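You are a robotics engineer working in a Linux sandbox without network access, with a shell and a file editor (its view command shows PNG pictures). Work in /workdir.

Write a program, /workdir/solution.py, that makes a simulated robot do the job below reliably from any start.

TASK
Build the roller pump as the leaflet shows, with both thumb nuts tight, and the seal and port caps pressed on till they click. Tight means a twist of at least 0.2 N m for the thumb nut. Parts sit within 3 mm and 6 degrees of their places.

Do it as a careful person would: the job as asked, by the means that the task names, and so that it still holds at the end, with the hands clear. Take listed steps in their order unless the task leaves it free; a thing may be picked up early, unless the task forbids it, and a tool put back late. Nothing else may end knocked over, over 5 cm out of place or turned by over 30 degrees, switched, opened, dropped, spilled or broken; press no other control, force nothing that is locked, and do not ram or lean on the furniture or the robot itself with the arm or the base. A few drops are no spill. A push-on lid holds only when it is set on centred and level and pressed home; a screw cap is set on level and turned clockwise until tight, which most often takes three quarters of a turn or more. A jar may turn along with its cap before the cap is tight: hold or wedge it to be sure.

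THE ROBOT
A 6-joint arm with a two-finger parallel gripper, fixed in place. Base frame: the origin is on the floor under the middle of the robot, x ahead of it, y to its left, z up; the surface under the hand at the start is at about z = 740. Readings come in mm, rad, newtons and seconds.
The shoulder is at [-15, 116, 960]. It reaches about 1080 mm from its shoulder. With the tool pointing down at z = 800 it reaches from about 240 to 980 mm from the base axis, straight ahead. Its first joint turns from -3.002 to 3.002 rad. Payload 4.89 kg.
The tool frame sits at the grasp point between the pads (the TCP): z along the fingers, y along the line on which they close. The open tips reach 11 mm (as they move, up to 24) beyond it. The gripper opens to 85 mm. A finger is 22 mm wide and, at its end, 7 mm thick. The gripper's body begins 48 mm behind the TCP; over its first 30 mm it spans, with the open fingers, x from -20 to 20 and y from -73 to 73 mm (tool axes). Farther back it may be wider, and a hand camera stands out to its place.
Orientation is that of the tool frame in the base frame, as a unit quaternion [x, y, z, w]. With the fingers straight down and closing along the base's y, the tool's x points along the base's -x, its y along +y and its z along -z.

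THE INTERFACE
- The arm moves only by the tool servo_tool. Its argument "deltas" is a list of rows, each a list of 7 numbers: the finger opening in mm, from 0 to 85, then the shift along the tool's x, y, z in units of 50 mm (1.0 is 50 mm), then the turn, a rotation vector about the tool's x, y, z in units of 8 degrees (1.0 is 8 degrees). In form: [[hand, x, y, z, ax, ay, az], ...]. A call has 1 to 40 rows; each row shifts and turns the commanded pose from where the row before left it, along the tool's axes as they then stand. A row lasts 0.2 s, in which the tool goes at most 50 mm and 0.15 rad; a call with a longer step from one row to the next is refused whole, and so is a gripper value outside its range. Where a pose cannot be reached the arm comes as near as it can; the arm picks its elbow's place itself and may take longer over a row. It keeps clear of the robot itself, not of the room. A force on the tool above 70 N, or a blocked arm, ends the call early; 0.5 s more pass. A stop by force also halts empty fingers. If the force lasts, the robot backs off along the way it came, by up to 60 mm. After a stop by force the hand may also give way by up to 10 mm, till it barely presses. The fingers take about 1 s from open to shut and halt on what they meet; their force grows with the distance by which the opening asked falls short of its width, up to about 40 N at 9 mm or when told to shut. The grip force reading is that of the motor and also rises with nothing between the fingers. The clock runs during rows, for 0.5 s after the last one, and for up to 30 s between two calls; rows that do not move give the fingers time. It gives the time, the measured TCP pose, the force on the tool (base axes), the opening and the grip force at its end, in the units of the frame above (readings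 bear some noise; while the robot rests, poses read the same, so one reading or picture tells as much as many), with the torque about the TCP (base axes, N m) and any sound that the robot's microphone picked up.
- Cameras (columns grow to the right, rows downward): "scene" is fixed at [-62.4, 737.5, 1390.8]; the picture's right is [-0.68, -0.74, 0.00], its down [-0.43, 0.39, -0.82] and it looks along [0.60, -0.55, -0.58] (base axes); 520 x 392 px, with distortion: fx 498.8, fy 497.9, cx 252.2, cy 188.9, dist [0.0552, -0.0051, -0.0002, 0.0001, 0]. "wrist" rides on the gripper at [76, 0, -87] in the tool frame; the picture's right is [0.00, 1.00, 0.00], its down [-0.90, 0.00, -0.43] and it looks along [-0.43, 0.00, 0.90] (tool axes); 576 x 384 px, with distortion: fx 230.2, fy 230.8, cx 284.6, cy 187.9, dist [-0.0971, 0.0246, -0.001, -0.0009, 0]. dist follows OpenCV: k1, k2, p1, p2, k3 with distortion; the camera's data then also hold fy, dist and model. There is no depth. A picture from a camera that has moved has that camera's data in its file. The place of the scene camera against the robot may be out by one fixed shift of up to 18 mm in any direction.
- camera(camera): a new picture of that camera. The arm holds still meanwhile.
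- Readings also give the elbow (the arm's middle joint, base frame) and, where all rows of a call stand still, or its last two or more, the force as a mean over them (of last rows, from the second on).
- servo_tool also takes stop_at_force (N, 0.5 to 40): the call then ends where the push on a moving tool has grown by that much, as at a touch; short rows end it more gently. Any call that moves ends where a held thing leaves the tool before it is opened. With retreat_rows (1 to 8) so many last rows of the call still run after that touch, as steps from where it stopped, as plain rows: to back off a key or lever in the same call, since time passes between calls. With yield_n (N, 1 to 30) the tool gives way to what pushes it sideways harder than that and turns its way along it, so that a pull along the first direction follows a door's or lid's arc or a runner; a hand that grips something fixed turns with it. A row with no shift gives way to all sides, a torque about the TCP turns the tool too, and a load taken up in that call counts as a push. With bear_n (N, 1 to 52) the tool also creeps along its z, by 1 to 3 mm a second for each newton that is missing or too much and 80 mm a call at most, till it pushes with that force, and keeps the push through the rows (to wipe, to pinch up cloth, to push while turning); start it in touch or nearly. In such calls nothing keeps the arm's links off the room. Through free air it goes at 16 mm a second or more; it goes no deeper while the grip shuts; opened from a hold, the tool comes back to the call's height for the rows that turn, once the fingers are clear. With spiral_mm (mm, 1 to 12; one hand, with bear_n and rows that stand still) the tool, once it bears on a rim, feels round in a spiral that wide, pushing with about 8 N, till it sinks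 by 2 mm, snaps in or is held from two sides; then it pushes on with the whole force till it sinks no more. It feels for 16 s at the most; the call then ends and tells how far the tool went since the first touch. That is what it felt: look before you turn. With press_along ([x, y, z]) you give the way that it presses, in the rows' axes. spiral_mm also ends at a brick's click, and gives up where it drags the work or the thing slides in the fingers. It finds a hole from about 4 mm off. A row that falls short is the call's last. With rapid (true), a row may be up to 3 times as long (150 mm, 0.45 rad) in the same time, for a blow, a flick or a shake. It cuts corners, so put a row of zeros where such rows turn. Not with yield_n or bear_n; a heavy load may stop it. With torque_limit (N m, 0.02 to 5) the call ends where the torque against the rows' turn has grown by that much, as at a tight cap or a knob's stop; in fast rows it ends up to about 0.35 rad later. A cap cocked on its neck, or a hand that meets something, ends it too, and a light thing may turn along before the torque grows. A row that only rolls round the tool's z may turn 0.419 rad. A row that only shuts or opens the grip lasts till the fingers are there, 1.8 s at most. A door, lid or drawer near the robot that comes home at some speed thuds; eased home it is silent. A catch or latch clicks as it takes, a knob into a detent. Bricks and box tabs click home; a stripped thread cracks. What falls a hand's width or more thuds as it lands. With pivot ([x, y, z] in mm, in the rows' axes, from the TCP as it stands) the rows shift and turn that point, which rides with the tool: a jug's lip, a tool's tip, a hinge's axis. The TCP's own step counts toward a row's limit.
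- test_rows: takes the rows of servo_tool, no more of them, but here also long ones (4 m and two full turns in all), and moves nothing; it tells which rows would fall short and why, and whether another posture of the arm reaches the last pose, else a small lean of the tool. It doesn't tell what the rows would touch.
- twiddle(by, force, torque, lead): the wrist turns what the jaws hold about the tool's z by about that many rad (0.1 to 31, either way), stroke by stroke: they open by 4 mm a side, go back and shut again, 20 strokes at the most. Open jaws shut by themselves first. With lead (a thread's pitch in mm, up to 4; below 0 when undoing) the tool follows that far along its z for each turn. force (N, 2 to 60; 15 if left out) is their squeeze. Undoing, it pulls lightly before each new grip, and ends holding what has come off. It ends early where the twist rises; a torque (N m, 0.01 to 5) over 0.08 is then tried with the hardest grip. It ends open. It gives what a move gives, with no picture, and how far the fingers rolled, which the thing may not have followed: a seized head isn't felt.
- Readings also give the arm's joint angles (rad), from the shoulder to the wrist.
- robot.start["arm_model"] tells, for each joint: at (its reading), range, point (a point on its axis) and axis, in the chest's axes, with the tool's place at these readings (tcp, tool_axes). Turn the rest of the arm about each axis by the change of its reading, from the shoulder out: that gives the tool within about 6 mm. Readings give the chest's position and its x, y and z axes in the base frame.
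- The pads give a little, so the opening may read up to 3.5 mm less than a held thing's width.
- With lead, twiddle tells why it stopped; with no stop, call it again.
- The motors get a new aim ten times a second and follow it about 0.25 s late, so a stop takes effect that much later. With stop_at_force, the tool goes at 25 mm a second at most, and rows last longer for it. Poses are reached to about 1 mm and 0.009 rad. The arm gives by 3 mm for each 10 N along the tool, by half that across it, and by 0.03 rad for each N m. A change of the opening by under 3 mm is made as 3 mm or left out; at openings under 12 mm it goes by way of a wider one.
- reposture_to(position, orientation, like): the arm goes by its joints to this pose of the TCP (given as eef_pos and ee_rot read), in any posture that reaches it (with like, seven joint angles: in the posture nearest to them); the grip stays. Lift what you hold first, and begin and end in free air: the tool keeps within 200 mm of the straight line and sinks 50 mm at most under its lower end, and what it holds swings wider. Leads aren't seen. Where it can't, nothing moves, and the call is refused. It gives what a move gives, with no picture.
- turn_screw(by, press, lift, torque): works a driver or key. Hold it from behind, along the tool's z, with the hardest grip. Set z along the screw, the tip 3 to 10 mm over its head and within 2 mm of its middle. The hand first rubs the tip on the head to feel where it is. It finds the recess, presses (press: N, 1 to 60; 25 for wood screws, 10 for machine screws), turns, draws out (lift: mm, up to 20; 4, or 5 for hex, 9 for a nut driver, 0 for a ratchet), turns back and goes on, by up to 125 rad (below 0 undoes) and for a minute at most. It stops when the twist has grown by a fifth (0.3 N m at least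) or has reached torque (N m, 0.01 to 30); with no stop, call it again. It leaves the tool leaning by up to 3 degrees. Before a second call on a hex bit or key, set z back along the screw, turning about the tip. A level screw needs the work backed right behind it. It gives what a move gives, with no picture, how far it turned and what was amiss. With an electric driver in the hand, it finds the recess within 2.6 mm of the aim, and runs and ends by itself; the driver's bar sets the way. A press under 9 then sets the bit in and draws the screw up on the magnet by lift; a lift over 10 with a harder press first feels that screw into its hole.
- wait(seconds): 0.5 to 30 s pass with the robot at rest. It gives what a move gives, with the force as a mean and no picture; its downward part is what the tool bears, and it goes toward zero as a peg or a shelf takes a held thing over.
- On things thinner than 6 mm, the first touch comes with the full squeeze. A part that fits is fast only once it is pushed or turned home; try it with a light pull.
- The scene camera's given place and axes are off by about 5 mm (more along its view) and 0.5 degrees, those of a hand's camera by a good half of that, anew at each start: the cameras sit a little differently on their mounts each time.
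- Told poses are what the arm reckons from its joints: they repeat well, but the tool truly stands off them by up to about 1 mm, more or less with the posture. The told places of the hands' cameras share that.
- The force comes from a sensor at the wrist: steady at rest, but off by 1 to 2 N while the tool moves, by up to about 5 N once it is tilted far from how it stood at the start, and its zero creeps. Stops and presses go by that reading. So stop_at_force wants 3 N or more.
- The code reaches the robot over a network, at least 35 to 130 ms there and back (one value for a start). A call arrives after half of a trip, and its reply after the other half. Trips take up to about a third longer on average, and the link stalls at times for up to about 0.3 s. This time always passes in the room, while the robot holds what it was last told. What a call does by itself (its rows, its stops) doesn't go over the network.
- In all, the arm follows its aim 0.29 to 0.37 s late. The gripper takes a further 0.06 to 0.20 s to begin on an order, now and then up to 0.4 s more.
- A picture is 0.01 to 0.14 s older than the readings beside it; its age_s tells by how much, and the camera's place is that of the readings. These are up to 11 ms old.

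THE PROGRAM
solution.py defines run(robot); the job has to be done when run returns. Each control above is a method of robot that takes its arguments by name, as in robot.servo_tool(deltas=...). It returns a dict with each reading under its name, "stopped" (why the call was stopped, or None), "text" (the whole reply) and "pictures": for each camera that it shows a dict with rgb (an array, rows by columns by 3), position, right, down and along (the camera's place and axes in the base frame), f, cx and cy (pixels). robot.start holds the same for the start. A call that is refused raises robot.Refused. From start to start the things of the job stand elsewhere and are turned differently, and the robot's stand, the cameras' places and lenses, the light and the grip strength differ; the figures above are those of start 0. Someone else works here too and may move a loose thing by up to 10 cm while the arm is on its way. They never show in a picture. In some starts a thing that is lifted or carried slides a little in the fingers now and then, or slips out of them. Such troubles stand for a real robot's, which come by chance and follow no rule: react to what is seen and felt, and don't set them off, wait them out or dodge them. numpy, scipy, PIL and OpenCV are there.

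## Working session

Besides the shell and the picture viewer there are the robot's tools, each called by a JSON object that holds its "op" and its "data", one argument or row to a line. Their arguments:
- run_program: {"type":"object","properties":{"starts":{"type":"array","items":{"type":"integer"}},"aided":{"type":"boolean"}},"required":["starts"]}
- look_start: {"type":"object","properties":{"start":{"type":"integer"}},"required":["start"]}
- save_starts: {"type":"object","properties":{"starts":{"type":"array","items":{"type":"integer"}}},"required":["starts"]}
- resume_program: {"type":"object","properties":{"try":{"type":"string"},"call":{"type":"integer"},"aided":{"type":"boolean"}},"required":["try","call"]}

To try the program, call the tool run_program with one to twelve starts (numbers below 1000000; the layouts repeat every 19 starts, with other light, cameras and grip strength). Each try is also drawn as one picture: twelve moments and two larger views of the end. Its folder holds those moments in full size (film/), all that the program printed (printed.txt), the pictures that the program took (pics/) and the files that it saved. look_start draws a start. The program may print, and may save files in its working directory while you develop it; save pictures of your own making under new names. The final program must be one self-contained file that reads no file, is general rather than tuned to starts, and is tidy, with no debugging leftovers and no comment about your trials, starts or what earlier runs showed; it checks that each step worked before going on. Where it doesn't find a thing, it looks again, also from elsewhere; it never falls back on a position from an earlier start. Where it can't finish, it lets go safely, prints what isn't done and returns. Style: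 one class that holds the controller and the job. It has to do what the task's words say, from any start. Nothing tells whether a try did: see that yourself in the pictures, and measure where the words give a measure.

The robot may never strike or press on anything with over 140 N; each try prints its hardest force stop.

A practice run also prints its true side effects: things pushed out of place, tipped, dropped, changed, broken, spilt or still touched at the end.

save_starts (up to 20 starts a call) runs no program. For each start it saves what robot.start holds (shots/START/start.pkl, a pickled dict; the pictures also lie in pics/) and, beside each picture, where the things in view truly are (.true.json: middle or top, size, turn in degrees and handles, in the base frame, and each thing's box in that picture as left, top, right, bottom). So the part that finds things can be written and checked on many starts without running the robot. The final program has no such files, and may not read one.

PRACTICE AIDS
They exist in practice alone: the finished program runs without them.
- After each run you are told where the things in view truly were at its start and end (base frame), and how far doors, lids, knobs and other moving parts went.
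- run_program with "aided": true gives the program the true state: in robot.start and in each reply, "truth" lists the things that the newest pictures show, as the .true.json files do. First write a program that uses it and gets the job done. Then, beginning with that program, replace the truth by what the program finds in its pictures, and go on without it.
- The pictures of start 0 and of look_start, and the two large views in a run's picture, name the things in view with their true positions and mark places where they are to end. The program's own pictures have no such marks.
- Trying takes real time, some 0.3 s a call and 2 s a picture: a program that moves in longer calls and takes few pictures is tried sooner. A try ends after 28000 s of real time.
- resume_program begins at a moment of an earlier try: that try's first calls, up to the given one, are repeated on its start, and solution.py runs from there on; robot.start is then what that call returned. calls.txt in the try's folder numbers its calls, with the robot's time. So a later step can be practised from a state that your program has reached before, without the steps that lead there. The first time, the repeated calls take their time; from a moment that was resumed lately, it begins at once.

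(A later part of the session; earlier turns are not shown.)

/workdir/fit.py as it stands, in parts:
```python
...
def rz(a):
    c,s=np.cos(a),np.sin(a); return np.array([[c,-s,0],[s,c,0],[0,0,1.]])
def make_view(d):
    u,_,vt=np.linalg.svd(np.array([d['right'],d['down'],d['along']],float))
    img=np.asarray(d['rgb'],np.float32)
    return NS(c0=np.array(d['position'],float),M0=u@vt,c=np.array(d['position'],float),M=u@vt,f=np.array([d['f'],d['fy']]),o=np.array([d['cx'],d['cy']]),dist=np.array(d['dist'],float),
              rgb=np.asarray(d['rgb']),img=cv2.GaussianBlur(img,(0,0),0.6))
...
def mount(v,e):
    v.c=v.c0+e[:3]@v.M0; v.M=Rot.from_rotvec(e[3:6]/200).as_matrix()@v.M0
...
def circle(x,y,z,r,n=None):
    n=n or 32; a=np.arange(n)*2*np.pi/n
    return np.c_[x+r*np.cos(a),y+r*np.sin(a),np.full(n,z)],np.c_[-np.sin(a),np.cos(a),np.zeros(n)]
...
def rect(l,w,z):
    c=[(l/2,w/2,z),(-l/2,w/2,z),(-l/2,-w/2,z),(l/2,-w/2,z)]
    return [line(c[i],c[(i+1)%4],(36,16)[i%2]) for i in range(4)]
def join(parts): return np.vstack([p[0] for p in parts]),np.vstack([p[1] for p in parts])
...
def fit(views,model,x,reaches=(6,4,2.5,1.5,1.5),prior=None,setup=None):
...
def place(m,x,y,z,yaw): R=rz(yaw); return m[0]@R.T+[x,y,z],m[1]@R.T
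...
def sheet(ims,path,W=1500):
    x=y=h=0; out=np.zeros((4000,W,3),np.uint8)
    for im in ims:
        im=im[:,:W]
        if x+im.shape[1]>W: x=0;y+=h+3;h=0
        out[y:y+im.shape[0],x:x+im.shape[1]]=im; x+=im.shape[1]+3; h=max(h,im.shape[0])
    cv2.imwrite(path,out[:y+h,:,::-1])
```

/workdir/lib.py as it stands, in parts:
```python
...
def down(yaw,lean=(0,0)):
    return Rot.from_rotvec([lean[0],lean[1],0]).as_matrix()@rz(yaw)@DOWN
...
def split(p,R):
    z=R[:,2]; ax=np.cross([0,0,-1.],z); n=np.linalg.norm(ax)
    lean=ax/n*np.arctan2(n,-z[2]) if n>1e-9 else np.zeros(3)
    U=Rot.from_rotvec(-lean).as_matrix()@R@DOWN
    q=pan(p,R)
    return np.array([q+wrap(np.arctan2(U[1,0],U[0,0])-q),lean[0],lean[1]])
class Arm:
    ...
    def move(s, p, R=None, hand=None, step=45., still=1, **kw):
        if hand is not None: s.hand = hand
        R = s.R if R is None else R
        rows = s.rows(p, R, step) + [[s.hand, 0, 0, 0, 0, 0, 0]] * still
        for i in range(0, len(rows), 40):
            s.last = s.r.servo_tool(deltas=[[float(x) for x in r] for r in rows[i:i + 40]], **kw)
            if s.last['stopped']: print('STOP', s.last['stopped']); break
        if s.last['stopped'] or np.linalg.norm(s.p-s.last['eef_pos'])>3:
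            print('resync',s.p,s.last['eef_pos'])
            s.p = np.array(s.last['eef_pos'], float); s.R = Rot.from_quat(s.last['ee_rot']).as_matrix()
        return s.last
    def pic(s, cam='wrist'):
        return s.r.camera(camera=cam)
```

```bash
cd /workdir && cat > p1.py <<'EOF'
CAL=np.array([1.882,1.892,0.28,-0.092,0.129,-0.37])
B=np.array([660.478,250.21,777.94,-1.56947])
def tipz(w): return np.interp(w,[0,20,27,40,55,70,85],[24.4,24.4,24.2,22.6,20.2,16.5,11])
def onbody(x,y): return B[:2]+(rz(B[3])@[x,y,0])[:2]
def show(tag,A):
    r=A.last; print(f"[{A.r.n}] {tag}: t={r['time']} p={np.array(r['eef_pos'])} err={np.array(r['eef_pos'])-A.p} F={r['force']} M={r['moment']} w={r['opening']} g={r['gripper_force']} stop={r['stopped']}", [l for l in r['text'].split('\n') if 'ound' in l or 'click' in l or 'went' in l or 'roll' in l])
class Cnt:
    def __init__(s,r): s._r=r; s.n=0; s.start=r.start
    def __getattr__(s,k):
        f=getattr(s._r,k)
        def g(**kw): s.n+=1; return f(**kw)
        return g
def view(A):
    v=make_view(A.pic()['pictures']['wrist']); mount(v,CAL); v.open=True; return v
def exact(A,p,R,hand=None):
    p=np.array(p,float); A.move(p,R,hand,still=2)
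    for i in range(3):
        e=p-A.last['eef_pos']
        print('   err',e, Rot.from_matrix(R@Rot.from_quat(A.last['ee_rot']).as_matrix().T).as_rotvec()*1000)
        if np.hypot(*e[:2])<0.25: break
        A.move(A.p+[e[0],e[1],0],R,still=1)
def pick(A,xy,ztip,w,wopen,yaw,model,ztop):
    R=down(yaw)
    A.move([A.p[0],A.p[1],930]); A.move([*xy,930],R,wopen)
    A.move([*xy,ztop+25+24],R,still=2)
    v=view(A); x,q=fit([v],lambda x:place(model,x[0],x[1],ztop,x[2]/100),[*xy,yaw*100],prior=[0,0,1e3 if w<50 else 0]); print('seen',x,q.rms,q.n,q.tot)
    if w>50: R=down(x[2]/100)
    exact(A,[*x[:2],ztop+5+24],R)
    A.move([A.p[0],A.p[1],ztip+tipz(w)],step=8,still=1,stop_at_force=10); show('down',A)
    A.move(A.p,hand=0,still=0); show('grip',A); view(A)
    A.move(A.p+[0,0,20],step=8); show('lift',A)
    A.move([A.p[0],A.p[1],930]); view(A)
    return R
def put(A,xy,yaw,z0,z1,f=8):
    R=down(yaw); A.move([*xy,930],R); exact(A,[*xy,z0],R); show('hover',A); view(A)
    A.move([A.p[0],A.p[1],z1],step=3,still=0,stop_at_force=f); show('put',A)
    A.last=A.r.wait(seconds=0.5); show('rest',A)
def release(A,w):
    A.move(A.p,hand=w,still=3); show('open',A); A.move(A.p+[0,0,30],step=10); view(A)
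def run(robot):
    A=Arm(Cnt(robot)); A.hand=30
    for xy,sx in (((538,442),-1),((549,618),1)):
        pick(A,xy,798-12,8,24,0,circle(0,0,0,3.3),798)
        yaw=np.arctan2(*(onbody(44*sx,0)-onbody(33*sx,-19))[::-1])
        put(A,onbody(33*sx,-19),yaw,778+38+24.4+5,778+38+24.4-25)
        print('dowel top',A.last['eef_pos'][2]-24.4+12)
        release(A,16)
    pick(A,(574,346),754-7,20,36,0,join([circle(0,0,0,9.6),circle(0,0,0,6.3)]),754)
    put(A,onbody(0,0),B[3],778+7+24.4+5,778+24.4-1)
    release(A,30)
    A.move(A.p,hand=0,still=0); A.move(A.p+[0,0,-35],step=3,still=0,stop_at_force=10); show('press',A)
    A.last=A.r.servo_tool(deltas=[[0,0,0,0,0,0,0]]*5,bear_n=30); show('bear',A); print(A.last['text'])
EOF
cat lib.py fit.py p1.py > solution.py
```

```text
(no output)
```

{"op": "run_program", "data": {
  "starts": [0],
  "aided": true
}}

```text
start 0: the program ran to its end; ended at 87 s after 71 calls; force stops 0; side effects: rp bush is still touched; picture: runs/010_start0/film.png
truly, at the start (base frame, mm): bronze bushing middle [574.0, 346.0, 747.0], turned -155.0 degrees; pump dowel middle [549.0, 618.0, 773.0], turned -94.0 degrees; pump dowel middle [538.0, 442.0, 773.0], turned -94.0 degrees; pump rotor middle [494.0, 323.0, 782.0], turned 94.0 degrees; pump roller middle [440.0, 491.0, 752.0], turned -131.0 degrees; pump roller middle [419.0, 260.0, 752.0], turned -16.0 degrees; pump roller middle [622.0, 442.0, 752.0], turned 127.0 degrees; pump roller middle [537.0, 249.0, 752.0], turned 115.0 degrees; brass wear plate middle [507.0, 37.0, 756.0], turned -87.0 degrees; cam ring middle [617.0, 16.0, 752.0], turned -99.0 degrees; pump cover middle [726.0, 13.0, 748.0], turned 47.0 degrees; thick washer middle [512.0, -55.0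, 756.0], turned -87.0 degrees; thick washer middle [515.0, -105.0, 756.0], turned -87.0 degrees; thumb nut middle [431.0, -62.0, 747.0], turned 146.0 degrees; port cap middle [752.0, 188.0, 749.0], turned 123.0 degrees; thumb nut middle [612.0, -103.0, 747.0], turned 100.0 degrees
truly, at the end (base frame, mm): bronze bushing middle [660.0, 250.0, 777.0], turned 115.0 degrees; pump dowel middle [641.0, 217.0, 800.0], turned -124.0 degrees; pump dowel middle [641.0, 283.0, 801.0], turned -64.0 degrees; pump rotor middle [494.0, 323.0, 782.0], turned 94.0 degrees; pump roller middle [440.0, 491.0, 752.0], turned -131.0 degrees; pump roller middle [419.0, 260.0, 752.0], turned -16.0 degrees; pump roller middle [700.0, 292.0, 760.0], turned 7.0 degrees; pump roller middle [622.0, 442.0, 752.0], turned 127.0 degrees; pump roller middle [537.0, 249.0, 752.0], turned 115.0 degrees; brass wear plate middle [507.0, 37.0, 756.0], turned -87.0 degrees; cam ring middle [617.0, 16.0, 752.0], turned -99.0 degrees; pump cover middle [726.0, 13.0, 748.0], turned 47.0 degrees; thick washer middle [512.0, -55.0, 756.0], turned -87.0 degrees; thick washer middle [515.0, -105.0, 756.0], turned -87.0 degrees; thumb nut middle [431.0, -62.0, 747.0], turned 146.0 degrees; port cap middle [752.0, 188.0, 749.0], turned 123.0 degrees
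 6.]
   err [ 0.17 -0.1  -0.8 ] [ 0. -2.  6.]
[52] down: t=61.7 p=[573.7 346.6 772.2] err=[-0.45  0.5   0.8 ] F=[0.1, 0.3, -0.4] M=[-0.03, 0.02, 0.0] w=36.4 g=0.1 stop=None []
[53] grip: t=63.2 p=[573.7 346.6 772.3] err=[-0.45  0.5   0.9 ] F=[-0.2, 0.6, -0.4] M=[-0.08, -0.02, 0.01] w=19.6 g=40.2 stop=None []
[55] lift: t=64.8 p=[573.5 346.5 792.5] err=[-0.65  0.4   1.1 ] F=[0.8, 0.7, -0.9] M=[-0.11, 0.11, -0.01] w=19.6 g=40.4 stop=None []
   err [ 0.18  0.31 -1.3 ] [ 0.   -2.83 -4.33]
   err [ 0.18  0.21 -1.5 ] [ 0.   -2.83 -4.33]
   err [ 0.18  0.21 -1.5 ] [ 0.   -2.83 -4.33]
[62] hover: t=75.0 p=[661.1 250.6 815.5] err=[ 0.09 -0.34  1.1 ] F=[-0.5, 0.4, 0.4] M=[-0.06, -0.07, 0.01] w=19.6 g=39.6 stop=None []
STOP stopped in row 5: the force on the tool changed by as much as was asked; the commanded pose now lies on the row's line, as far along as the tool got
resync [661.01 250.94 801.4 ] [661.0, 250.8, 808.9]
[64] put: t=76.8 p=[661.  250.8 808.9] err=[0. 0. 0.] F=[0.4, 0.9, 0.9] M=[-0.15, 0.04, -0.01] w=19.6 g=39.9 stop=stopped in row 5: the force on the tool changed by as much as was asked; the commanded pose now lies on the row's line, as far along as the tool got []
[65] rest: t=77.8 p=[661.  250.8 808.9] err=[0. 0. 0.] F=[-0.3, 0.8, 0.5] M=[-0.15, -0.04, 0.0] w=19.6 g=39.7 stop=None []
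[66] open: t=79.6 p=[661.  250.8 808.9] err=[0. 0. 0.] F=[0.2, 0.8, 0.5] M=[-0.12, 0.03, 0.0] w=29.6 g=0.0 stop=None []
STOP stopped in row 12: the force on the tool changed by as much as was asked; the commanded pose now lies on the row's line, as far along as the tool got
resync [661.  250.8 803.9] [660.8, 251.0, 815.0]
[70] press: t=85.7 p=[660.8 251.  815. ] err=[0. 0. 0.] F=[-0.5, 0.6, 1.1] M=[-0.09, -0.04, 0.01] w=0.0 g=32.6 stop=stopped in row 12: the force on the tool changed by as much as was asked; the commanded pose now lies on the row's line, as far along as the tool got []
[71] bear: t=87.5 p=[660.6 251.  808.1] err=[-0.2  0.  -6.9] F=[-2.8, 0.1, 13.8] M=[-0.12, 0.02, -0.01] w=0.0 g=29.9 stop=None []
time: 87.5
eef_pos: [660.6, 251.0, 808.1]
ee_rot: [0.708, 0.707, 0.001, 0.001]
force: [-2.8, 0.1, 13.8]
mean force: [-4.42, -0.36, 15.71]
moment: [-0.12, 0.02, -0.01]
opening: 0.0
gripper_force: 29.9
joint angles: [0.188, 0.609, 0.0, 1.684, 2.293, 1.571, 1.761]
elbow: [297.0, 51.9, 1308.9]
joints allow a turn about the tool's z of: [1.222, -4.712]
chest position: [-0.2, -0.0, 960.0]
chest axes: [[1.0, 0.0, 0.0003], [0.0, 1.0, 0.0001], [-0.0003, -0.0001, 1.0]]
```

```bash
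cd /workdir && cut -c1-190 runs/010_start0/printed.txt | head -60; ls runs/010_start0/pics
```

```text
seen [538.22 442.14   0.  ] 0.3981889558601709 24 32
   err [ 0.12 -0.06 -0.2 ] [-2.  0.  0.]
[6] down: t=7.3 p=[537.8 442.  810.6] err=[-0.42 -0.14  0.2 ] F=[0.8, 0.0, 0.5] M=[0.0, 0.11, 0.01] w=24.0 g=0.1 stop=None []
[7] grip: t=8.7 p=[537.7 442.  810.6] err=[-0.52 -0.14  0.2 ] F=[1.1, 0.4, 0.0] M=[-0.05, 0.16, 0.02] w=8.0 g=40.0 stop=None []
[9] lift: t=10.2 p=[538.  442.4 830.9] err=[-0.22  0.26  0.5 ] F=[0.5, 0.7, -1.1] M=[-0.09, 0.08, -0.01] w=8.0 g=40.0 stop=None []
   err [-0.27 -0.02  0.  ] [-1.41 -2.45  0.28]
   err [-0.27 -0.02  0.  ] [-1.41 -2.45  0.28]
   err [ 1.03  0.08 -0.1 ] [-1.41 -2.45  0.28]
[16] hover: t=18.6 p=[641.6 283.1 845.4] err=[-0.34 -0.14  0.  ] F=[0.8, 0.2, 0.4] M=[-0.03, 0.11, 0.0] w=8.0 g=39.8 stop=None []
STOP stopped in row 5: the force on the tool changed by as much as was asked; the commanded pose now lies on the row's line, as far along as the tool got
resync [641.94 283.24 815.4 ] [641.5, 282.7, 838.5]
[18] put: t=20.3 p=[641.5 282.7 838.5] err=[0. 0. 0.] F=[0.8, 0.7, 0.4] M=[-0.09, 0.05, 0.01] w=8.0 g=39.5 stop=stopped in row 5: the force on the tool changed by as much as was asked; the c
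[19] rest: t=21.3 p=[641.5 282.7 838.5] err=[0. 0. 0.] F=[0.2, 0.5, 0.0] M=[-0.08, 0.03, 0.01] w=8.0 g=39.9 stop=None []
dowel top 826.1
[20] open: t=23.1 p=[641.5 282.7 838.5] err=[0. 0. 0.] F=[0.3, 0.4, -0.3] M=[-0.06, 0.04, 0.01] w=16.4 g=0.0 stop=None []
seen [550.07 618.48   0.  ] 0.3875160012572289 31 32
   err [ 0.07 -0.52  1.4 ] [2. 4. 0.]
   err [ 0.07 -0.52  1.2 ] [2. 4. 0.]
   err [-0.73  0.08  1.1 ] [2. 4. 0.]
[31] down: t=36.4 p=[549.6 618.4 809.6] err=[ 0.1   0.87 -0.8 ] F=[0.5, -0.1, 0.1] M=[0.01, 0.06, 0.01] w=24.4 g=0.1 stop=None []
[32] grip: t=37.9 p=[549.6 618.4 809.6] err=[ 0.1   0.87 -0.8 ] F=[0.1, 0.0, 0.0] M=[0.0, 0.0, 0.01] w=8.0 g=39.5 stop=None []
[34] lift: t=39.5 p=[549.4 618.2 829.5] err=[-0.1   0.67 -0.9 ] F=[0.0, 0.4, 0.0] M=[-0.06, -0.01, 0.0] w=8.0 g=40.1 stop=None []
   err [-0.68 -0.62  0.3 ] [ 2.45  1.41 -1.49]
   err [ 0.12 -0.12  0.1 ] [ 2.45  1.41 -1.49]
[39] hover: t=46.6 p=[641.4 217.3 845.3] err=[ 0.56  0.73 -0.1 ] F=[0.2, 0.4, 0.6] M=[-0.06, 0.02, 0.0] w=8.0 g=40.1 stop=None []
STOP stopped in row 6: the force on the tool changed by as much as was asked; the commanded pose now lies on the row's line, as far along as the tool got
resync [640.84 216.57 815.4 ] [641.5, 217.2, 836.0]
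[41] put: t=48.5 p=[641.5 217.2 836. ] err=[0. 0. 0.] F=[1.0, 0.7, -2.2] M=[-0.07, -0.04, 0.02] w=8.0 g=39.7 stop=stopped in row 6: the force on the tool changed by as much as was asked; the
[42] rest: t=49.5 p=[641.5 217.2 836. ] err=[0. 0. 0.] F=[0.9, 0.6, -2.9] M=[-0.1, -0.05, 0.02] w=8.0 g=39.8 stop=None []
dowel top 823.6
[43] open: t=51.4 p=[641.1 218.  837. ] err=[-0.4  0.8  1. ] F=[0.0, 0.0, -0.5] M=[0.0, 0.01, 0.01] w=16.4 g=0.1 stop=None []
seen [573.87 346.2   -0.  ] 0.4362894403285151 62 64
   err [ 0.27 -0.1  -0.7 ] [ 0. -2.  6.]
   err [ 0.17 -0.1  -0.8 ] [ 0. -2.  6.]
[52] down: t=61.7 p=[573.7 346.6 772.2] err=[-0.45  0.5   0.8 ] F=[0.1, 0.3, -0.4] M=[-0.03, 0.02, 0.0] w=36.4 g=0.1 stop=None []
[53] grip: t=63.2 p=[573.7 346.6 772.3] err=[-0.45  0.5   0.9 ] F=[-0.2, 0.6, -0.4] M=[-0.08, -0.02, 0.01] w=19.6 g=40.2 stop=None []
[55] lift: t=64.8 p=[573.5 346.5 792.5] err=[-0.65  0.4   1.1 ] F=[0.8, 0.7, -0.9] M=[-0.11, 0.11, -0.01] w=19.6 g=40.4 stop=None []
   err [ 0.18  0.31 -1.3 ] [ 0.   -2.83 -4.33]
   err [ 0.18  0.21 -1.5 ] [ 0.   -2.83 -4.33]
   err [ 0.18  0.21 -1.5 ] [ 0.   -2.83 -4.33]
[62] hover: t=75.0 p=[661.1 250.6 815.5] err=[ 0.09 -0.34  1.1 ] F=[-0.5, 0.4, 0.4] M=[-0.06, -0.07, 0.01] w=19.6 g=39.6 stop=None []
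STOP stopped in row 5: the force on the tool changed by as much as was asked; the commanded pose now lies on the row's line, as far along as the tool got
resync [661.01 250.94 801.4 ] [661.0, 250.8, 808.9]
[64] put: t=76.8 p=[661.  250.8 808.9] err=[0. 0. 0.] F=[0.4, 0.9, 0.9] M=[-0.15, 0.04, -0.01] w=19.6 g=39.9 stop=stopped in row 5: the force on the tool changed by as much as was asked; the
[65] rest: t=77.8 p=[661.  250.8 808.9] err=[0. 0. 0.] F=[-0.3, 0.8, 0.5] M=[-0.15, -0.04, 0.0] w=19.6 g=39.7 stop=None []
[66] open: t=79.6 p=[661.  250.8 808.9] err=[0. 0. 0.] F=[0.2, 0.8, 0.5] M=[-0.12, 0.03, 0.0] w=29.6 g=0.0 stop=None []
STOP stopped in row 12: the force on the tool changed by as much as was asked; the commanded pose now lies on the row's line, as far along as the tool got
resync [661.  250.8 803.9] [660.8, 251.0, 815.0]
[70] press: t=85.7 p=[660.8 251.  815. ] err=[0. 0. 0.] F=[-0.5, 0.6, 1.1] M=[-0.09, -0.04, 0.01] w=0.0 g=32.6 stop=stopped in row 12: the force on the tool changed by as much as was asked; 
[71] bear: t=87.5 p=[660.6 251.  808.1] err=[-0.2  0.  -6.9] F=[-2.8, 0.1, 13.8] M=[-0.12, 0.02, -0.01] w=0.0 g=29.9 stop=None []
time: 87.5
eef_pos: [660.6, 251.0, 808.1]
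ee_rot: [0.708, 0.707, 0.001, 0.001]
force: [-2.8, 0.1, 13.8]
mean force: [-4.42, -0.36, 15.71]
moment: [-0.12, 0.02, -0.01]
opening: 0.0
gripper_force: 29.9
joint angles: [0.188, 0.609, 0.0, 1.684, 2.293, 1.571, 1.761]
elbow: [297.0, 51.9, 1308.9]
000_scene.json
000_scene.png
000_wrist.json
000_wrist.png
004_wrist.json
004_wrist.png
009_wrist.json
009_wrist.png
013_wrist.json
013_wrist.png
020_wrist.json
020_wrist.png
026_wrist.json
026_wrist.png
031_wrist.json
031_wrist.png
039_wrist.json
039_wrist.png
043_wrist.json
043_wrist.png
048_wrist.json
048_wrist.png
054_wrist.json
054_wrist.png
059_wrist.json
059_wrist.png
065_wrist.json
065_wrist.png
068_wrist.json
068_wrist.png
076_wrist.json
076_wrist.png
082_wrist.json
082_wrist.png
```

View /workdir/runs/010_start0/film.png

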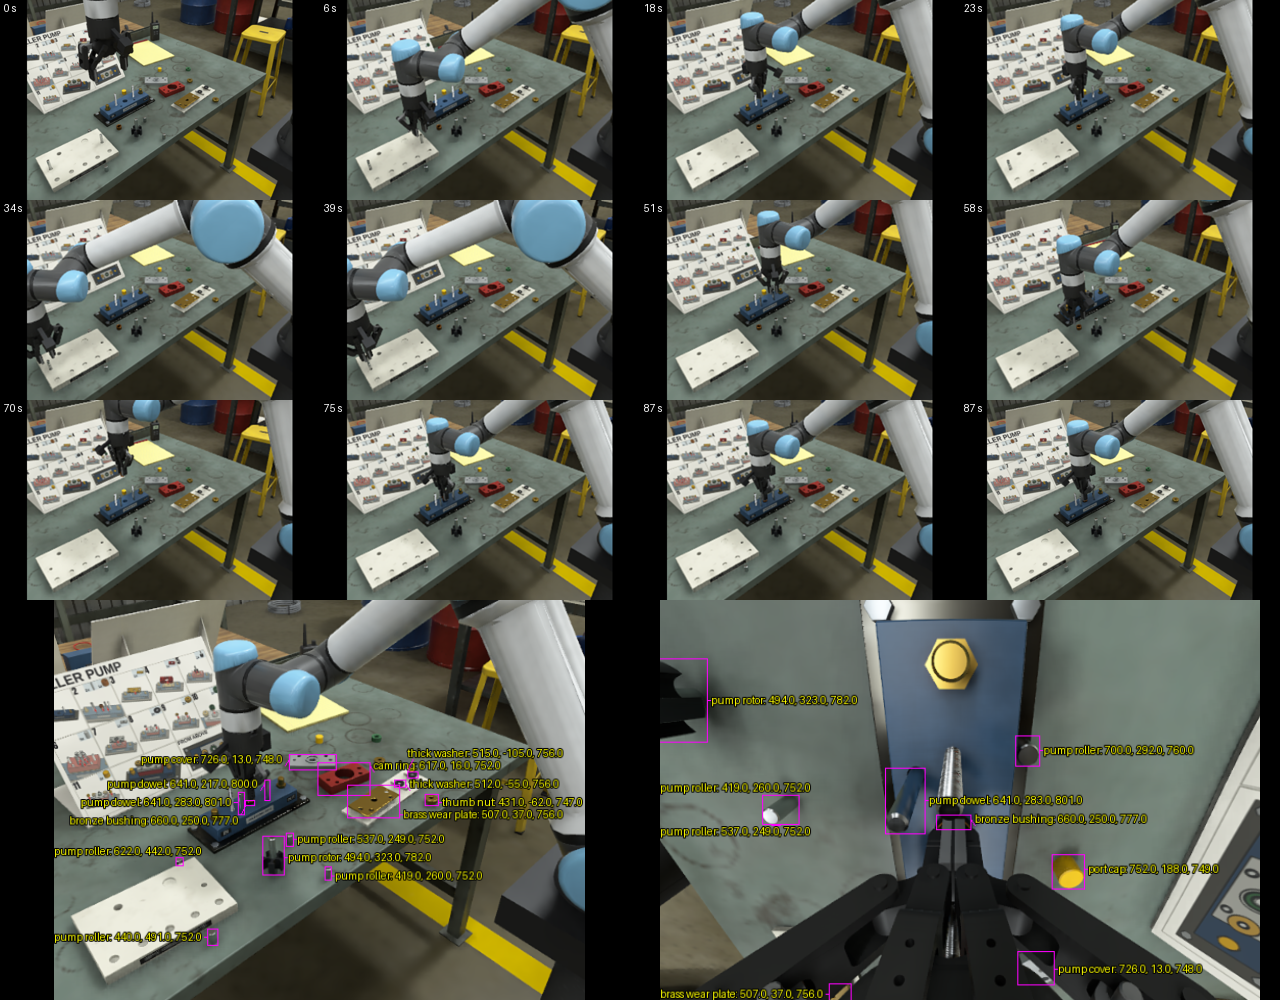

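```bash
cd /workdir && python3 - <<'EOF'
s=open('p1.py').read()
s=s[:s.index('def run(')]
s=s.replace("        print('   err',e, Rot.from_matrix(R@Rot.from_quat(A.last['ee_rot']).as_matrix().T).as_rotvec()*1000)\n","")
s=s.replace("if np.hypot(*e[:2])<0.25: break","if np.hypot(*e[:2])<0.45: break")
s=s.replace("stop={r['stopped']}\", [l for l in r['text'].split('\\n') if 'ound' in l or 'click' in l or 'went' in l or 'roll' in l])","{(r['stopped'] or '')[:70]}\", [l for l in r['text'].split('\\n') if l.split(':')[0] not in KNOWN])")
s="KNOWN=['time','eef_pos','ee_rot','force','moment','opening','gripper_force','joint angles','elbow',\"joints allow a turn about the tool's z of\",'chest position','chest axes','stopped']\n"+s
s+='''
def bear(A,f,n=10,**kw):
    A.last=A.r.servo_tool(deltas=[[A.hand,0,0,0,0,0,0]]*n,bear_n=f,**kw); show('bear %g'%f,A); A.p=np.array(A.last['eef_pos'],float)
def press(A,xy,yaw,ztop,fs=(25,40)):
    R=down(yaw); A.move([A.p[0],A.p[1],885]); A.move([*xy,885],R,0); exact(A,[*xy,ztop+24.4+5],R)
    A.move(A.p+[0,0,-20],step=3,still=0,stop_at_force=6); show('touch',A)
    for f in fs: bear(A,f)
    A.move(A.p+[0,0,5],step=3,still=0)
    A.move(A.p+[0,0,-20],step=3,still=0,stop_at_force=4); show('touch',A); print('top',A.last['eef_pos'][2]-24.4)
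    A.move(A.p+[0,0,30],step=10)
def plate(rc,dx=0,rs=4.6): return join(rect(109.5,54.2,0)+[circle(dx,0,0,rc)]+[circle(44*s,0,0,rs) for s in (1,-1)]+[circle(33*s,-19,0,4.6) for s in (1,-1)])
'''
open('pb.py','w').write(s)
EOF
sed -i "s/if s.last\['stopped'\]: print('STOP', s.last\['stopped'\]); break/if s.last['stopped']: break/; /print('resync'/d" lib.py
cat > p2.py <<'EOF'
def run(robot):
    A=Arm(Cnt(robot)); A.r.n=71; A.hand=0
    bear(A,30); bear(A,45)
    A.move(A.p+[0,0,30],step=10); view(A)
    for sx in (1,-1):
        yaw=np.arctan2(*(onbody(44*sx,0)-onbody(33*sx,-19))[::-1])
        press(A,onbody(33*sx,-19),yaw,826,(20,30,45)); view(A)
    for xy,yaw,top,t,m,z in (((507,37),-87,758,4,plate(6.93),778),((617,16),-99,764,24,plate(22.67,2),782)):
        zt=top-t-0.5 if t<10 else top-14
        R=pick(A,xy,zt,55,72,np.radians(yaw),m,top); off=zt-(top-t)+20.2
        put(A,onbody(0,0),B[3],836+off+4,z+off-3)
        release(A,66)
    pick(A,(494,323),824-16,12,28,np.radians(94-180),circle(0,0,0,5.2),824)
    put(A,onbody(0,0),B[3],806+68+24.4-10,766+68+24.4-3)
    release(A,24)
EOF
cat lib.py fit.py pb.py p2.py > solution.py
```

```text
(no output)
```

{"op": "resume_program", "data": {
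  "try": "010_start0",
  "call": 71
}}

```text
start 0: the program ran to its end; ended at 219 s after 93 calls; force stops 0; side effects: none; picture: runs/011_start0/film.png
truly, at the start (base frame, mm): bronze bushing middle [574.0, 346.0, 747.0], turned -155.0 degrees; pump dowel middle [549.0, 618.0, 773.0], turned -94.0 degrees; pump dowel middle [538.0, 442.0, 773.0], turned -94.0 degrees; pump rotor middle [494.0, 323.0, 782.0], turned 94.0 degrees; pump roller middle [440.0, 491.0, 752.0], turned -131.0 degrees; pump roller middle [419.0, 260.0, 752.0], turned -16.0 degrees; pump roller middle [622.0, 442.0, 752.0], turned 127.0 degrees; pump roller middle [537.0, 249.0, 752.0], turned 115.0 degrees; brass wear plate middle [507.0, 37.0, 756.0], turned -87.0 degrees; cam ring middle [617.0, 16.0, 752.0], turned -99.0 degrees; pump cover middle [726.0, 13.0, 748.0], turned 47.0 degrees; thick washer middle [512.0, -55.0, 756.0], turned -87.0 degrees; thick washer middle [515.0, -105.0, 756.0], turned -87.0 degrees; thumb nut middle [431.0, -62.0, 747.0], turned 146.0 degrees; port cap middle [752.0, 188.0, 749.0], turned 123.0 degrees; thumb nut middle [612.0, -103.0, 747.0], turned 100.0 degrees
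truly, at the end (base frame, mm): bronze bushing middle [660.0, 250.0, 771.0], turned 115.0 degrees; pump dowel middle [641.0, 217.0, 791.0], turned -124.0 degrees; pump dowel middle [642.0, 283.0, 795.0], turned -64.0 degrees; pump rotor middle [838.0, 269.0, 759.0], turned 65.0 degrees; pump roller middle [440.0, 491.0, 752.0], turned -131.0 degrees; pump roller middle [419.0, 260.0, 752.0], turned -16.0 degrees; pump roller middle [622.0, 442.0, 752.0], turned 127.0 degrees; pump roller middle [537.0, 249.0, 752.0], turned 115.0 degrees; brass wear plate middle [660.0, 250.0, 780.0], turned -90.0 degrees; cam ring middle [645.0, 291.0, 794.0], turned -164.0 degrees; pump cover middle [726.0, 13.0, 748.0], turned 47.0 degrees; thick washer middle [512.0, -55.0, 756.0], turned -87.0 degrees; thick washer middle [515.0, -105.0, 756.0], turned -87.0 degrees; thumb nut middle [431.0, -62.0, 747.0], turned 146.0 degrees; port cap middle [752.0, 188.0, 749.0], turned 123.0 degrees; thumb nut middle [612.0, -103.0, 747.0], turned 100.0 degrees
7.07   16.8  -175.15] 0.5390591813271848 23 232
[129] down: t=177.4 p=[617.3  16.6 771.6] err=[ 0.23 -0.2   1.4 ] F=[0.3, 0.6, 0.1] M=[-0.1, 0.06, 0.02] w=72.8 g=0.1  []
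[130] grip: t=179.6 p=[617.2  16.3 772. ] err=[ 0.13 -0.5   1.8 ] F=[1.0, -0.3, 1.3] M=[0.01, 0.09, -0.04] w=55.2 g=39.5  ['mean force: [-0.79, 0.37, 2.19]']
[132] lift: t=181.2 p=[616.3  16.3 791.3] err=[-0.77 -0.5   1.1 ] F=[0.2, 0.2, -2.1] M=[-0.17, 0.05, 0.0] w=55.2 g=39.0  []
[136] hover: t=186.8 p=[660.5 250.6 870.2] err=[0.02 0.39 0.  ] F=[0.6, -0.2, -2.6] M=[-0.1, 0.09, 0.0] w=55.2 g=38.8  ['mean force: [0.66, 0.17, -2.85]']
[138] put: t=189.3 p=[660.5 250.4 852.2] err=[0. 0. 0.] F=[0.0, 0.5, -1.5] M=[-0.19, -0.02, -0.01] w=55.2 g=39.0 stopped in row 9: the force on the tool changed by as much as was aske ["stopped in row 9: the force on the tool changed by as much as was asked; the commanded pose now lies on the row's line, as far along as the tool got"]
[139] rest: t=190.3 p=[660.6 250.4 852.3] err=[0.1 0.  0.1] F=[0.1, 0.2, -1.7] M=[-0.17, 0.01, 0.01] w=55.2 g=39.2  ['mean force: [0.0, 0.38, -1.85]']
[140] open: t=192.1 p=[660.6 250.4 852.3] err=[0.1 0.  0.1] F=[0.4, 0.6, 1.1] M=[-0.08, 0.07, 0.0] w=65.6 g=0.1  ['mean force: [0.29, 0.46, 0.49]']
seen [ 495.15  323.11 -150.1 ] 0.41438250751271594 29 31
[151] down: t=204.9 p=[494.5 323.1 832. ] err=[-0.29  0.45 -0.4 ] F=[0.5, 0.4, 0.4] M=[-0.07, 0.06, 0.01] w=27.6 g=0.0  []
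[152] grip: t=206.4 p=[494.5 323.1 832.1] err=[-0.29  0.45 -0.3 ] F=[0.6, 0.3, 0.5] M=[-0.04, 0.1, 0.01] w=12.0 g=40.0  ['mean force: [0.46, 0.45, 0.21]']
[154] lift: t=208.0 p=[494.2 322.8 852.5] err=[-0.59  0.15  0.1 ] F=[0.5, 0.4, -2.3] M=[-0.08, 0.07, 0.0] w=12.0 g=39.8  []
[158] hover: t=212.7 p=[660.4 249.9 887.8] err=[-0.08 -0.31 -0.6 ] F=[0.1, 0.0, -1.6] M=[-0.01, 0.0, 0.0] w=12.0 g=39.9  ['mean force: [1.97, -0.32, 4.27]']
[160] put: t=214.4 p=[660.9 250.3 880.4] err=[0. 0. 0.] F=[0.6, 0.3, -0.4] M=[-0.05, 0.06, 0.0] w=12.0 g=40.2 stopped in row 6: the force on the tool changed by as much as was aske ["stopped in row 6: the force on the tool changed by as much as was asked; the commanded pose now lies on the row's line, as far along as the tool got"]
[161] rest: t=215.5 p=[660.9 250.3 880.3] err=[ 0.   0.  -0.1] F=[0.3, 0.1, -0.4] M=[-0.03, 0.03, 0.01] w=12.0 g=40.3  ['mean force: [0.45, -0.1, -0.35]']
[162] open: t=217.2 p=[660.9 250.3 880.3] err=[ 0.   0.  -0.1] F=[0.4, 0.1, 0.5] M=[-0.03, 0.06, 0.0] w=24.0 g=0.0  ['mean force: [0.51, -0.06, 0.57]']
```

```bash
cd /workdir && sed 's/stopped in row.*/STOP/' runs/011_start0/printed.txt | cut -c1-200 | head -42; ls runs/011_start0/pics | grep png | tr '\n' ' '
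```

```text
[72] bear 30: t=90.2 p=[660.8 251.  802.3] err=[ 0.   0.  -5.8] F=[-8.1, -2.2, 30.1] M=[0.06, 0.16, -0.01] w=0.0 g=30.2  ['mean force: [-7.05, -1.7, 26.34]']
[73] bear 45: t=92.9 p=[660.8 250.9 802.2] err=[ 0.  -0.1 -0.1] F=[-12.6, -3.3, 45.7] M=[0.17, 0.26, 0.0] w=0.0 g=30.1  ['mean force: [-12.01, -3.14, 43.53]']
[79] touch: t=101.3 p=[642.  217.5 848.6] err=[0. 0. 0.] F=[0.2, 0.0, -0.1] M=[0.0, 0.03, 0.0] w=0.0 g=31.9 STOP
[80] bear 20: t=104.1 p=[643.  217.2 845.6] err=[ 1.  -0.3 -3. ] F=[-0.4, -0.4, 19.5] M=[-0.1, 0.02, -0.02] w=0.0 g=30.3  ['mean force: [0.07, -0.26, 16.4]']
[81] bear 30: t=106.8 p=[643.2 216.8 842.5] err=[ 0.2 -0.4 -3.1] F=[-2.2, 0.4, 29.2] M=[-0.09, 0.16, 0.03] w=0.0 g=29.7  ['mean force: [-1.47, 0.16, 27.62]']
[82] bear 45: t=109.5 p=[643.1 217.3 841.1] err=[-0.1  0.5 -1.4] F=[-5.7, 0.7, 43.1] M=[-0.07, 0.19, 0.02] w=0.0 g=29.1  ['mean force: [-5.57, 0.34, 42.71]']
[84] touch: t=111.7 p=[643.  217.2 840.7] err=[0. 0. 0.] F=[-0.9, -0.5, 3.0] M=[0.02, 0.11, -0.01] w=0.0 g=32.0 STOP
top 816.3000000000001
[93] touch: t=123.0 p=[642.6 283.6 850.1] err=[0. 0. 0.] F=[0.4, 0.5, 1.0] M=[-0.1, 0.02, 0.0] w=0.0 g=32.3 STOP
[94] bear 20: t=125.8 p=[643.8 284.1 846.3] err=[ 1.2  0.5 -3.8] F=[0.7, 0.1, 20.6] M=[-0.09, -0.01, 0.01] w=0.0 g=29.5  ['mean force: [0.52, -0.6, 15.93]']
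[95] bear 30: t=128.5 p=[643.9 284.  845.1] err=[ 0.1 -0.1 -1.2] F=[0.4, -1.1, 28.2] M=[-0.14, 0.07, 0.01] w=0.0 g=29.9  ['mean force: [0.6, -0.7, 28.23]']
[96] bear 45: t=131.2 p=[643.8 283.9 844.4] err=[-0.1 -0.1 -0.7] F=[-3.4, -2.2, 43.5] M=[-0.17, 0.14, 0.05] w=0.0 g=29.5  ['mean force: [-3.14, -2.13, 42.95]']
[98] touch: t=133.4 p=[643.6 283.9 844.3] err=[0. 0. 0.] F=[0.7, -0.9, 2.5] M=[-0.09, 0.02, 0.01] w=0.0 g=29.8 STOP
top 819.9
seen [ 507.15   36.77 -151.1 ] 0.5299248381937597 225 264
[107] down: t=145.9 p=[507.4  37.1 773.8] err=[0.25 0.33 0.1 ] F=[0.1, -0.1, 0.3] M=[0.01, 0.02, 0.01] w=72.4 g=0.1  []
[108] grip: t=148.1 p=[507.5  37.1 773.9] err=[0.35 0.33 0.2 ] F=[0.4, -0.4, 0.1] M=[0.02, 0.05, 0.01] w=54.8 g=39.8  ['mean force: [0.13, 0.01, 0.17]']
[110] lift: t=149.7 p=[507.5  37.1 794.4] err=[0.35 0.33 0.7 ] F=[0.5, 0.2, -2.1] M=[-0.04, 0.07, -0.01] w=54.8 g=39.8  []
[117] hover: t=158.5 p=[660.3 249.7 860.8] err=[ 0.49 -0.24  1.1 ] F=[-0.1, 0.2, -1.5] M=[-0.03, -0.01, -0.01] w=54.8 g=39.1  []
[119] put: t=163.7 p=[660.9 250.2 798.4] err=[0. 0. 0.] F=[-0.6, -0.4, 6.3] M=[-0.07, 0.08, -0.01] w=54.8 g=39.4  []
[120] rest: t=164.7 p=[660.9 250.2 798.4] err=[0. 0. 0.] F=[-0.6, -0.5, 6.2] M=[-0.07, 0.08, -0.01] w=54.8 g=39.6  ['mean force: [-0.78, -0.35, 6.02]']
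[121] open: t=167.3 p=[660.9 250.2 798.5] err=[0.  0.  0.1] F=[0.4, 0.2, 0.4] M=[-0.03, 0.06, 0.0] w=65.6 g=0.0  ['mean force: [0.32, 0.08, 0.29]']
seen [ 617.07   16.8  -175.15] 0.5390591813271848 23 232
[129] down: t=177.4 p=[617.3  16.6 771.6] err=[ 0.23 -0.2   1.4 ] F=[0.3, 0.6, 0.1] M=[-0.1, 0.06, 0.02] w=72.8 g=0.1  []
[130] grip: t=179.6 p=[617.2  16.3 772. ] err=[ 0.13 -0.5   1.8 ] F=[1.0, -0.3, 1.3] M=[0.01, 0.09, -0.04] w=55.2 g=39.5  ['mean force: [-0.79, 0.37, 2.19]']
[132] lift: t=181.2 p=[616.3  16.3 791.3] err=[-0.77 -0.5   1.1 ] F=[0.2, 0.2, -2.1] M=[-0.17, 0.05, 0.0] w=55.2 g=39.0  []
[136] hover: t=186.8 p=[660.5 250.6 870.2] err=[0.02 0.39 0.  ] F=[0.6, -0.2, -2.6] M=[-0.1, 0.09, 0.0] w=55.2 g=38.8  ['mean force: [0.66, 0.17, -2.85]']
[138] put: t=189.3 p=[660.5 250.4 852.2] err=[0. 0. 0.] F=[0.0, 0.5, -1.5] M=[-0.19, -0.02, -0.01] w=55.2 g=39.0 STOP
[139] rest: t=190.3 p=[660.6 250.4 852.3] err=[0.1 0.  0.1] F=[0.1, 0.2, -1.7] M=[-0.17, 0.01, 0.01] w=55.2 g=39.2  ['mean force: [0.0, 0.38, -1.85]']
[140] open: t=192.1 p=[660.6 250.4 852.3] err=[0.1 0.  0.1] F=[0.4, 0.6, 1.1] M=[-0.08, 0.07, 0.0] w=65.6 g=0.1  ['mean force: [0.29, 0.46, 0.49]']
seen [ 495.15  323.11 -150.1 ] 0.41438250751271594 29 31
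[151] down: t=204.9 p=[494.5 323.1 832. ] err=[-0.29  0.45 -0.4 ] F=[0.5, 0.4, 0.4] M=[-0.07, 0.06, 0.01] w=27.6 g=0.0  []
[152] grip: t=206.4 p=[494.5 323.1 832.1] err=[-0.29  0.45 -0.3 ] F=[0.6, 0.3, 0.5] M=[-0.04, 0.1, 0.01] w=12.0 g=40.0  ['mean force: [0.46, 0.45, 0.21]']
[154] lift: t=208.0 p=[494.2 322.8 852.5] err=[-0.59  0.15  0.1 ] F=[0.5, 0.4, -2.3] M=[-0.08, 0.07, 0.0] w=12.0 g=39.8  []
[158] hover: t=212.7 p=[660.4 249.9 887.8] err=[-0.08 -0.31 -0.6 ] F=[0.1, 0.0, -1.6] M=[-0.01, 0.0, 0.0] w=12.0 g=39.9  ['mean force: [1.97, -0.32, 4.27]']
[160] put: t=214.4 p=[660.9 250.3 880.4] err=[0. 0. 0.] F=[0.6, 0.3, -0.4] M=[-0.05, 0.06, 0.0] w=12.0 g=40.2 STOP
[161] rest: t=215.5 p=[660.9 250.3 880.3] err=[ 0.   0.  -0.1] F=[0.3, 0.1, -0.4] M=[-0.03, 0.03, 0.01] w=12.0 g=40.3  ['mean force: [0.45, -0.1, -0.35]']
[162] open: t=217.2 p=[660.9 250.3 880.3] err=[ 0.   0.  -0.1] F=[0.4, 0.1, 0.5] M=[-0.03, 0.06, 0.0] w=24.0 g=0.0  ['mean force: [0.51, -0.06, 0.57]']
092_wrist.png 106_wrist.png 123_wrist.png 128_wrist.png 133_wrist.png 137_wrist.png 144_wrist.png 150_wrist.png 154_wrist.png 159_wrist.png 162_wrist.png 166_wrist.png 171_wrist.png 176_wrist.png 183_wrist.png 187_wrist.png 190_wrist.png 195_wrist.png 
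```

```bash
cd /workdir && cat > sh.py <<'EOF'
import sys,cv2,numpy as np,glob
d=sys.argv[1]; a=sys.argv[2:]
k=1.0; crop=None; ims=[]; W=1750
for x in a:
    if x.startswith('k='): k=float(x[2:]); continue
    if x.startswith('c='): crop=[int(v) for v in x[2:].split(',')]; continue
    f=glob.glob(f'runs/{d}/pics/*{int(x):03d}_*.png')[0]; im=cv2.imread(f)
    if crop: im=im[crop[1]:crop[3],crop[0]:crop[2]]
    im=cv2.resize(im,None,fx=k,fy=k,interpolation=cv2.INTER_CUBIC); cv2.putText(im,x,(3,15),0,0.5,(0,255,255),1); ims.append(im[...,::-1])
from fit import sheet
sheet(ims,'v/a.png',W)
EOF
python3 sh.py 011_start0 123 137 150 154 159 162
```

```text
(no output)
```

View /workdir/v/a.png

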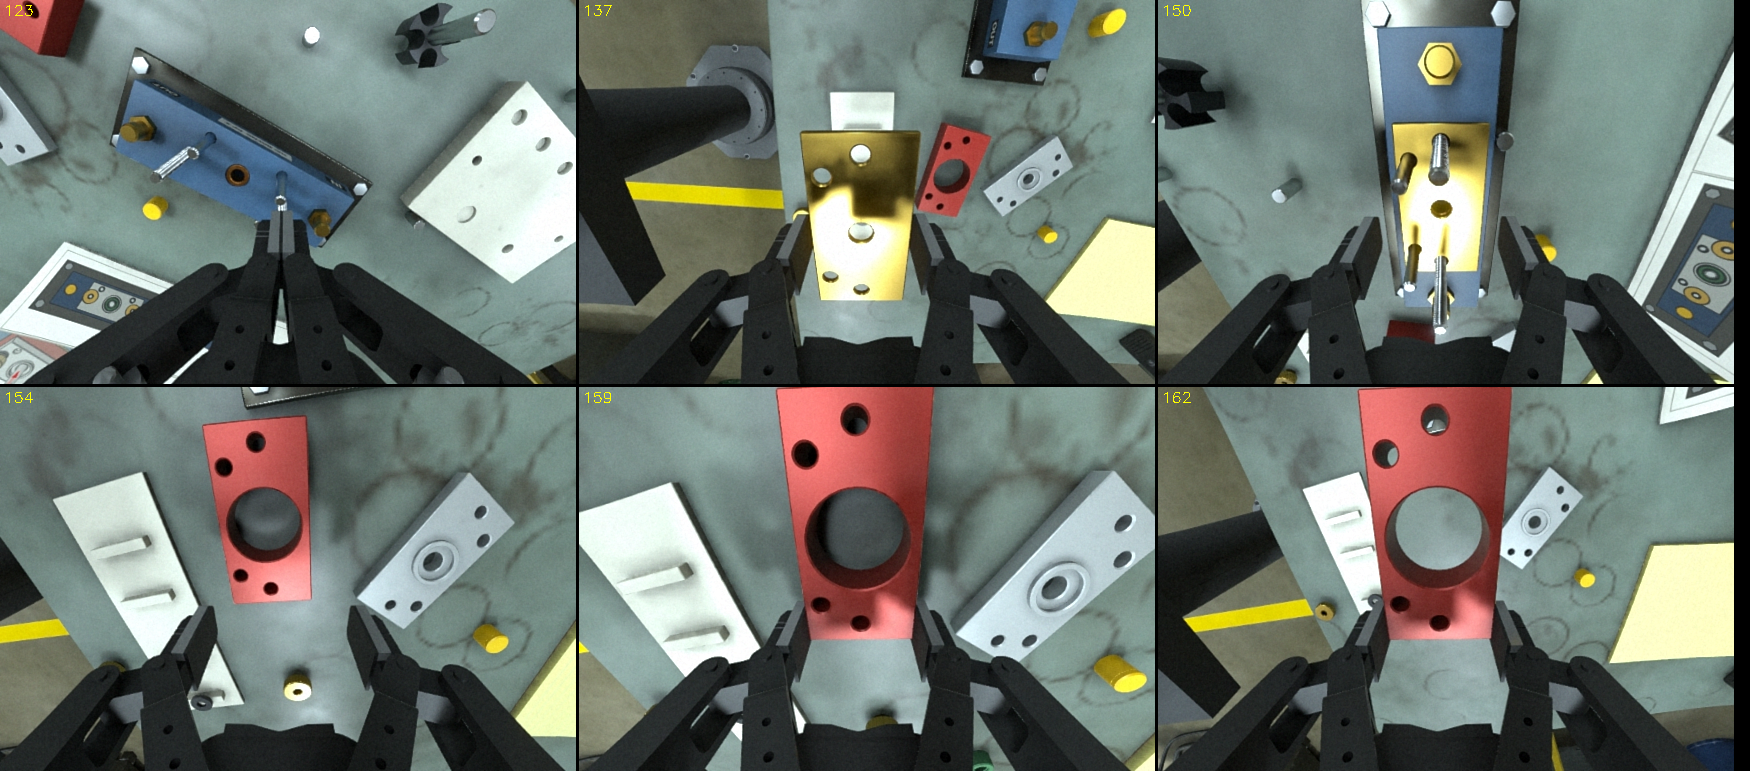

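```bash
cd /workdir
sed -i 's/if l.split(.:.)\[0\] not in KNOWN\]/if l.split(":")[0] not in KNOWN and not l.startswith("stopped in")]/' pb.py
cat > p2.py <<'EOF'
def run(robot):
    A=Arm(Cnt(robot)); A.r.n=19; A.hand=0
    for f in (15,25,35,45,45):
        bear(A,f,yield_n=1); print('top',A.last['eef_pos'][2]-24.4+12)
    release(A,16)
    pick(A,(549,618),798-12,8,24,0,circle(0,0,0,3.3),798)
    sx=1; yaw=np.arctan2(*(onbody(44*sx,0)-onbody(33*sx,-19))[::-1]); R=down(yaw); xy=onbody(33*sx,-19)+[2.5,1]
    A.move([*xy,930],R); exact(A,[*xy,778+38+24.4+3],R); show('hover',A)
    bear(A,45,spiral_mm=5); print('top',A.last['eef_pos'][2]-24.4+12)
    bear(A,45,yield_n=1); print('top',A.last['eef_pos'][2]-24.4+12)
    release(A,16)
EOF
cat lib.py fit.py pb.py p2.py > solution.py
```

```text
(no output)
```

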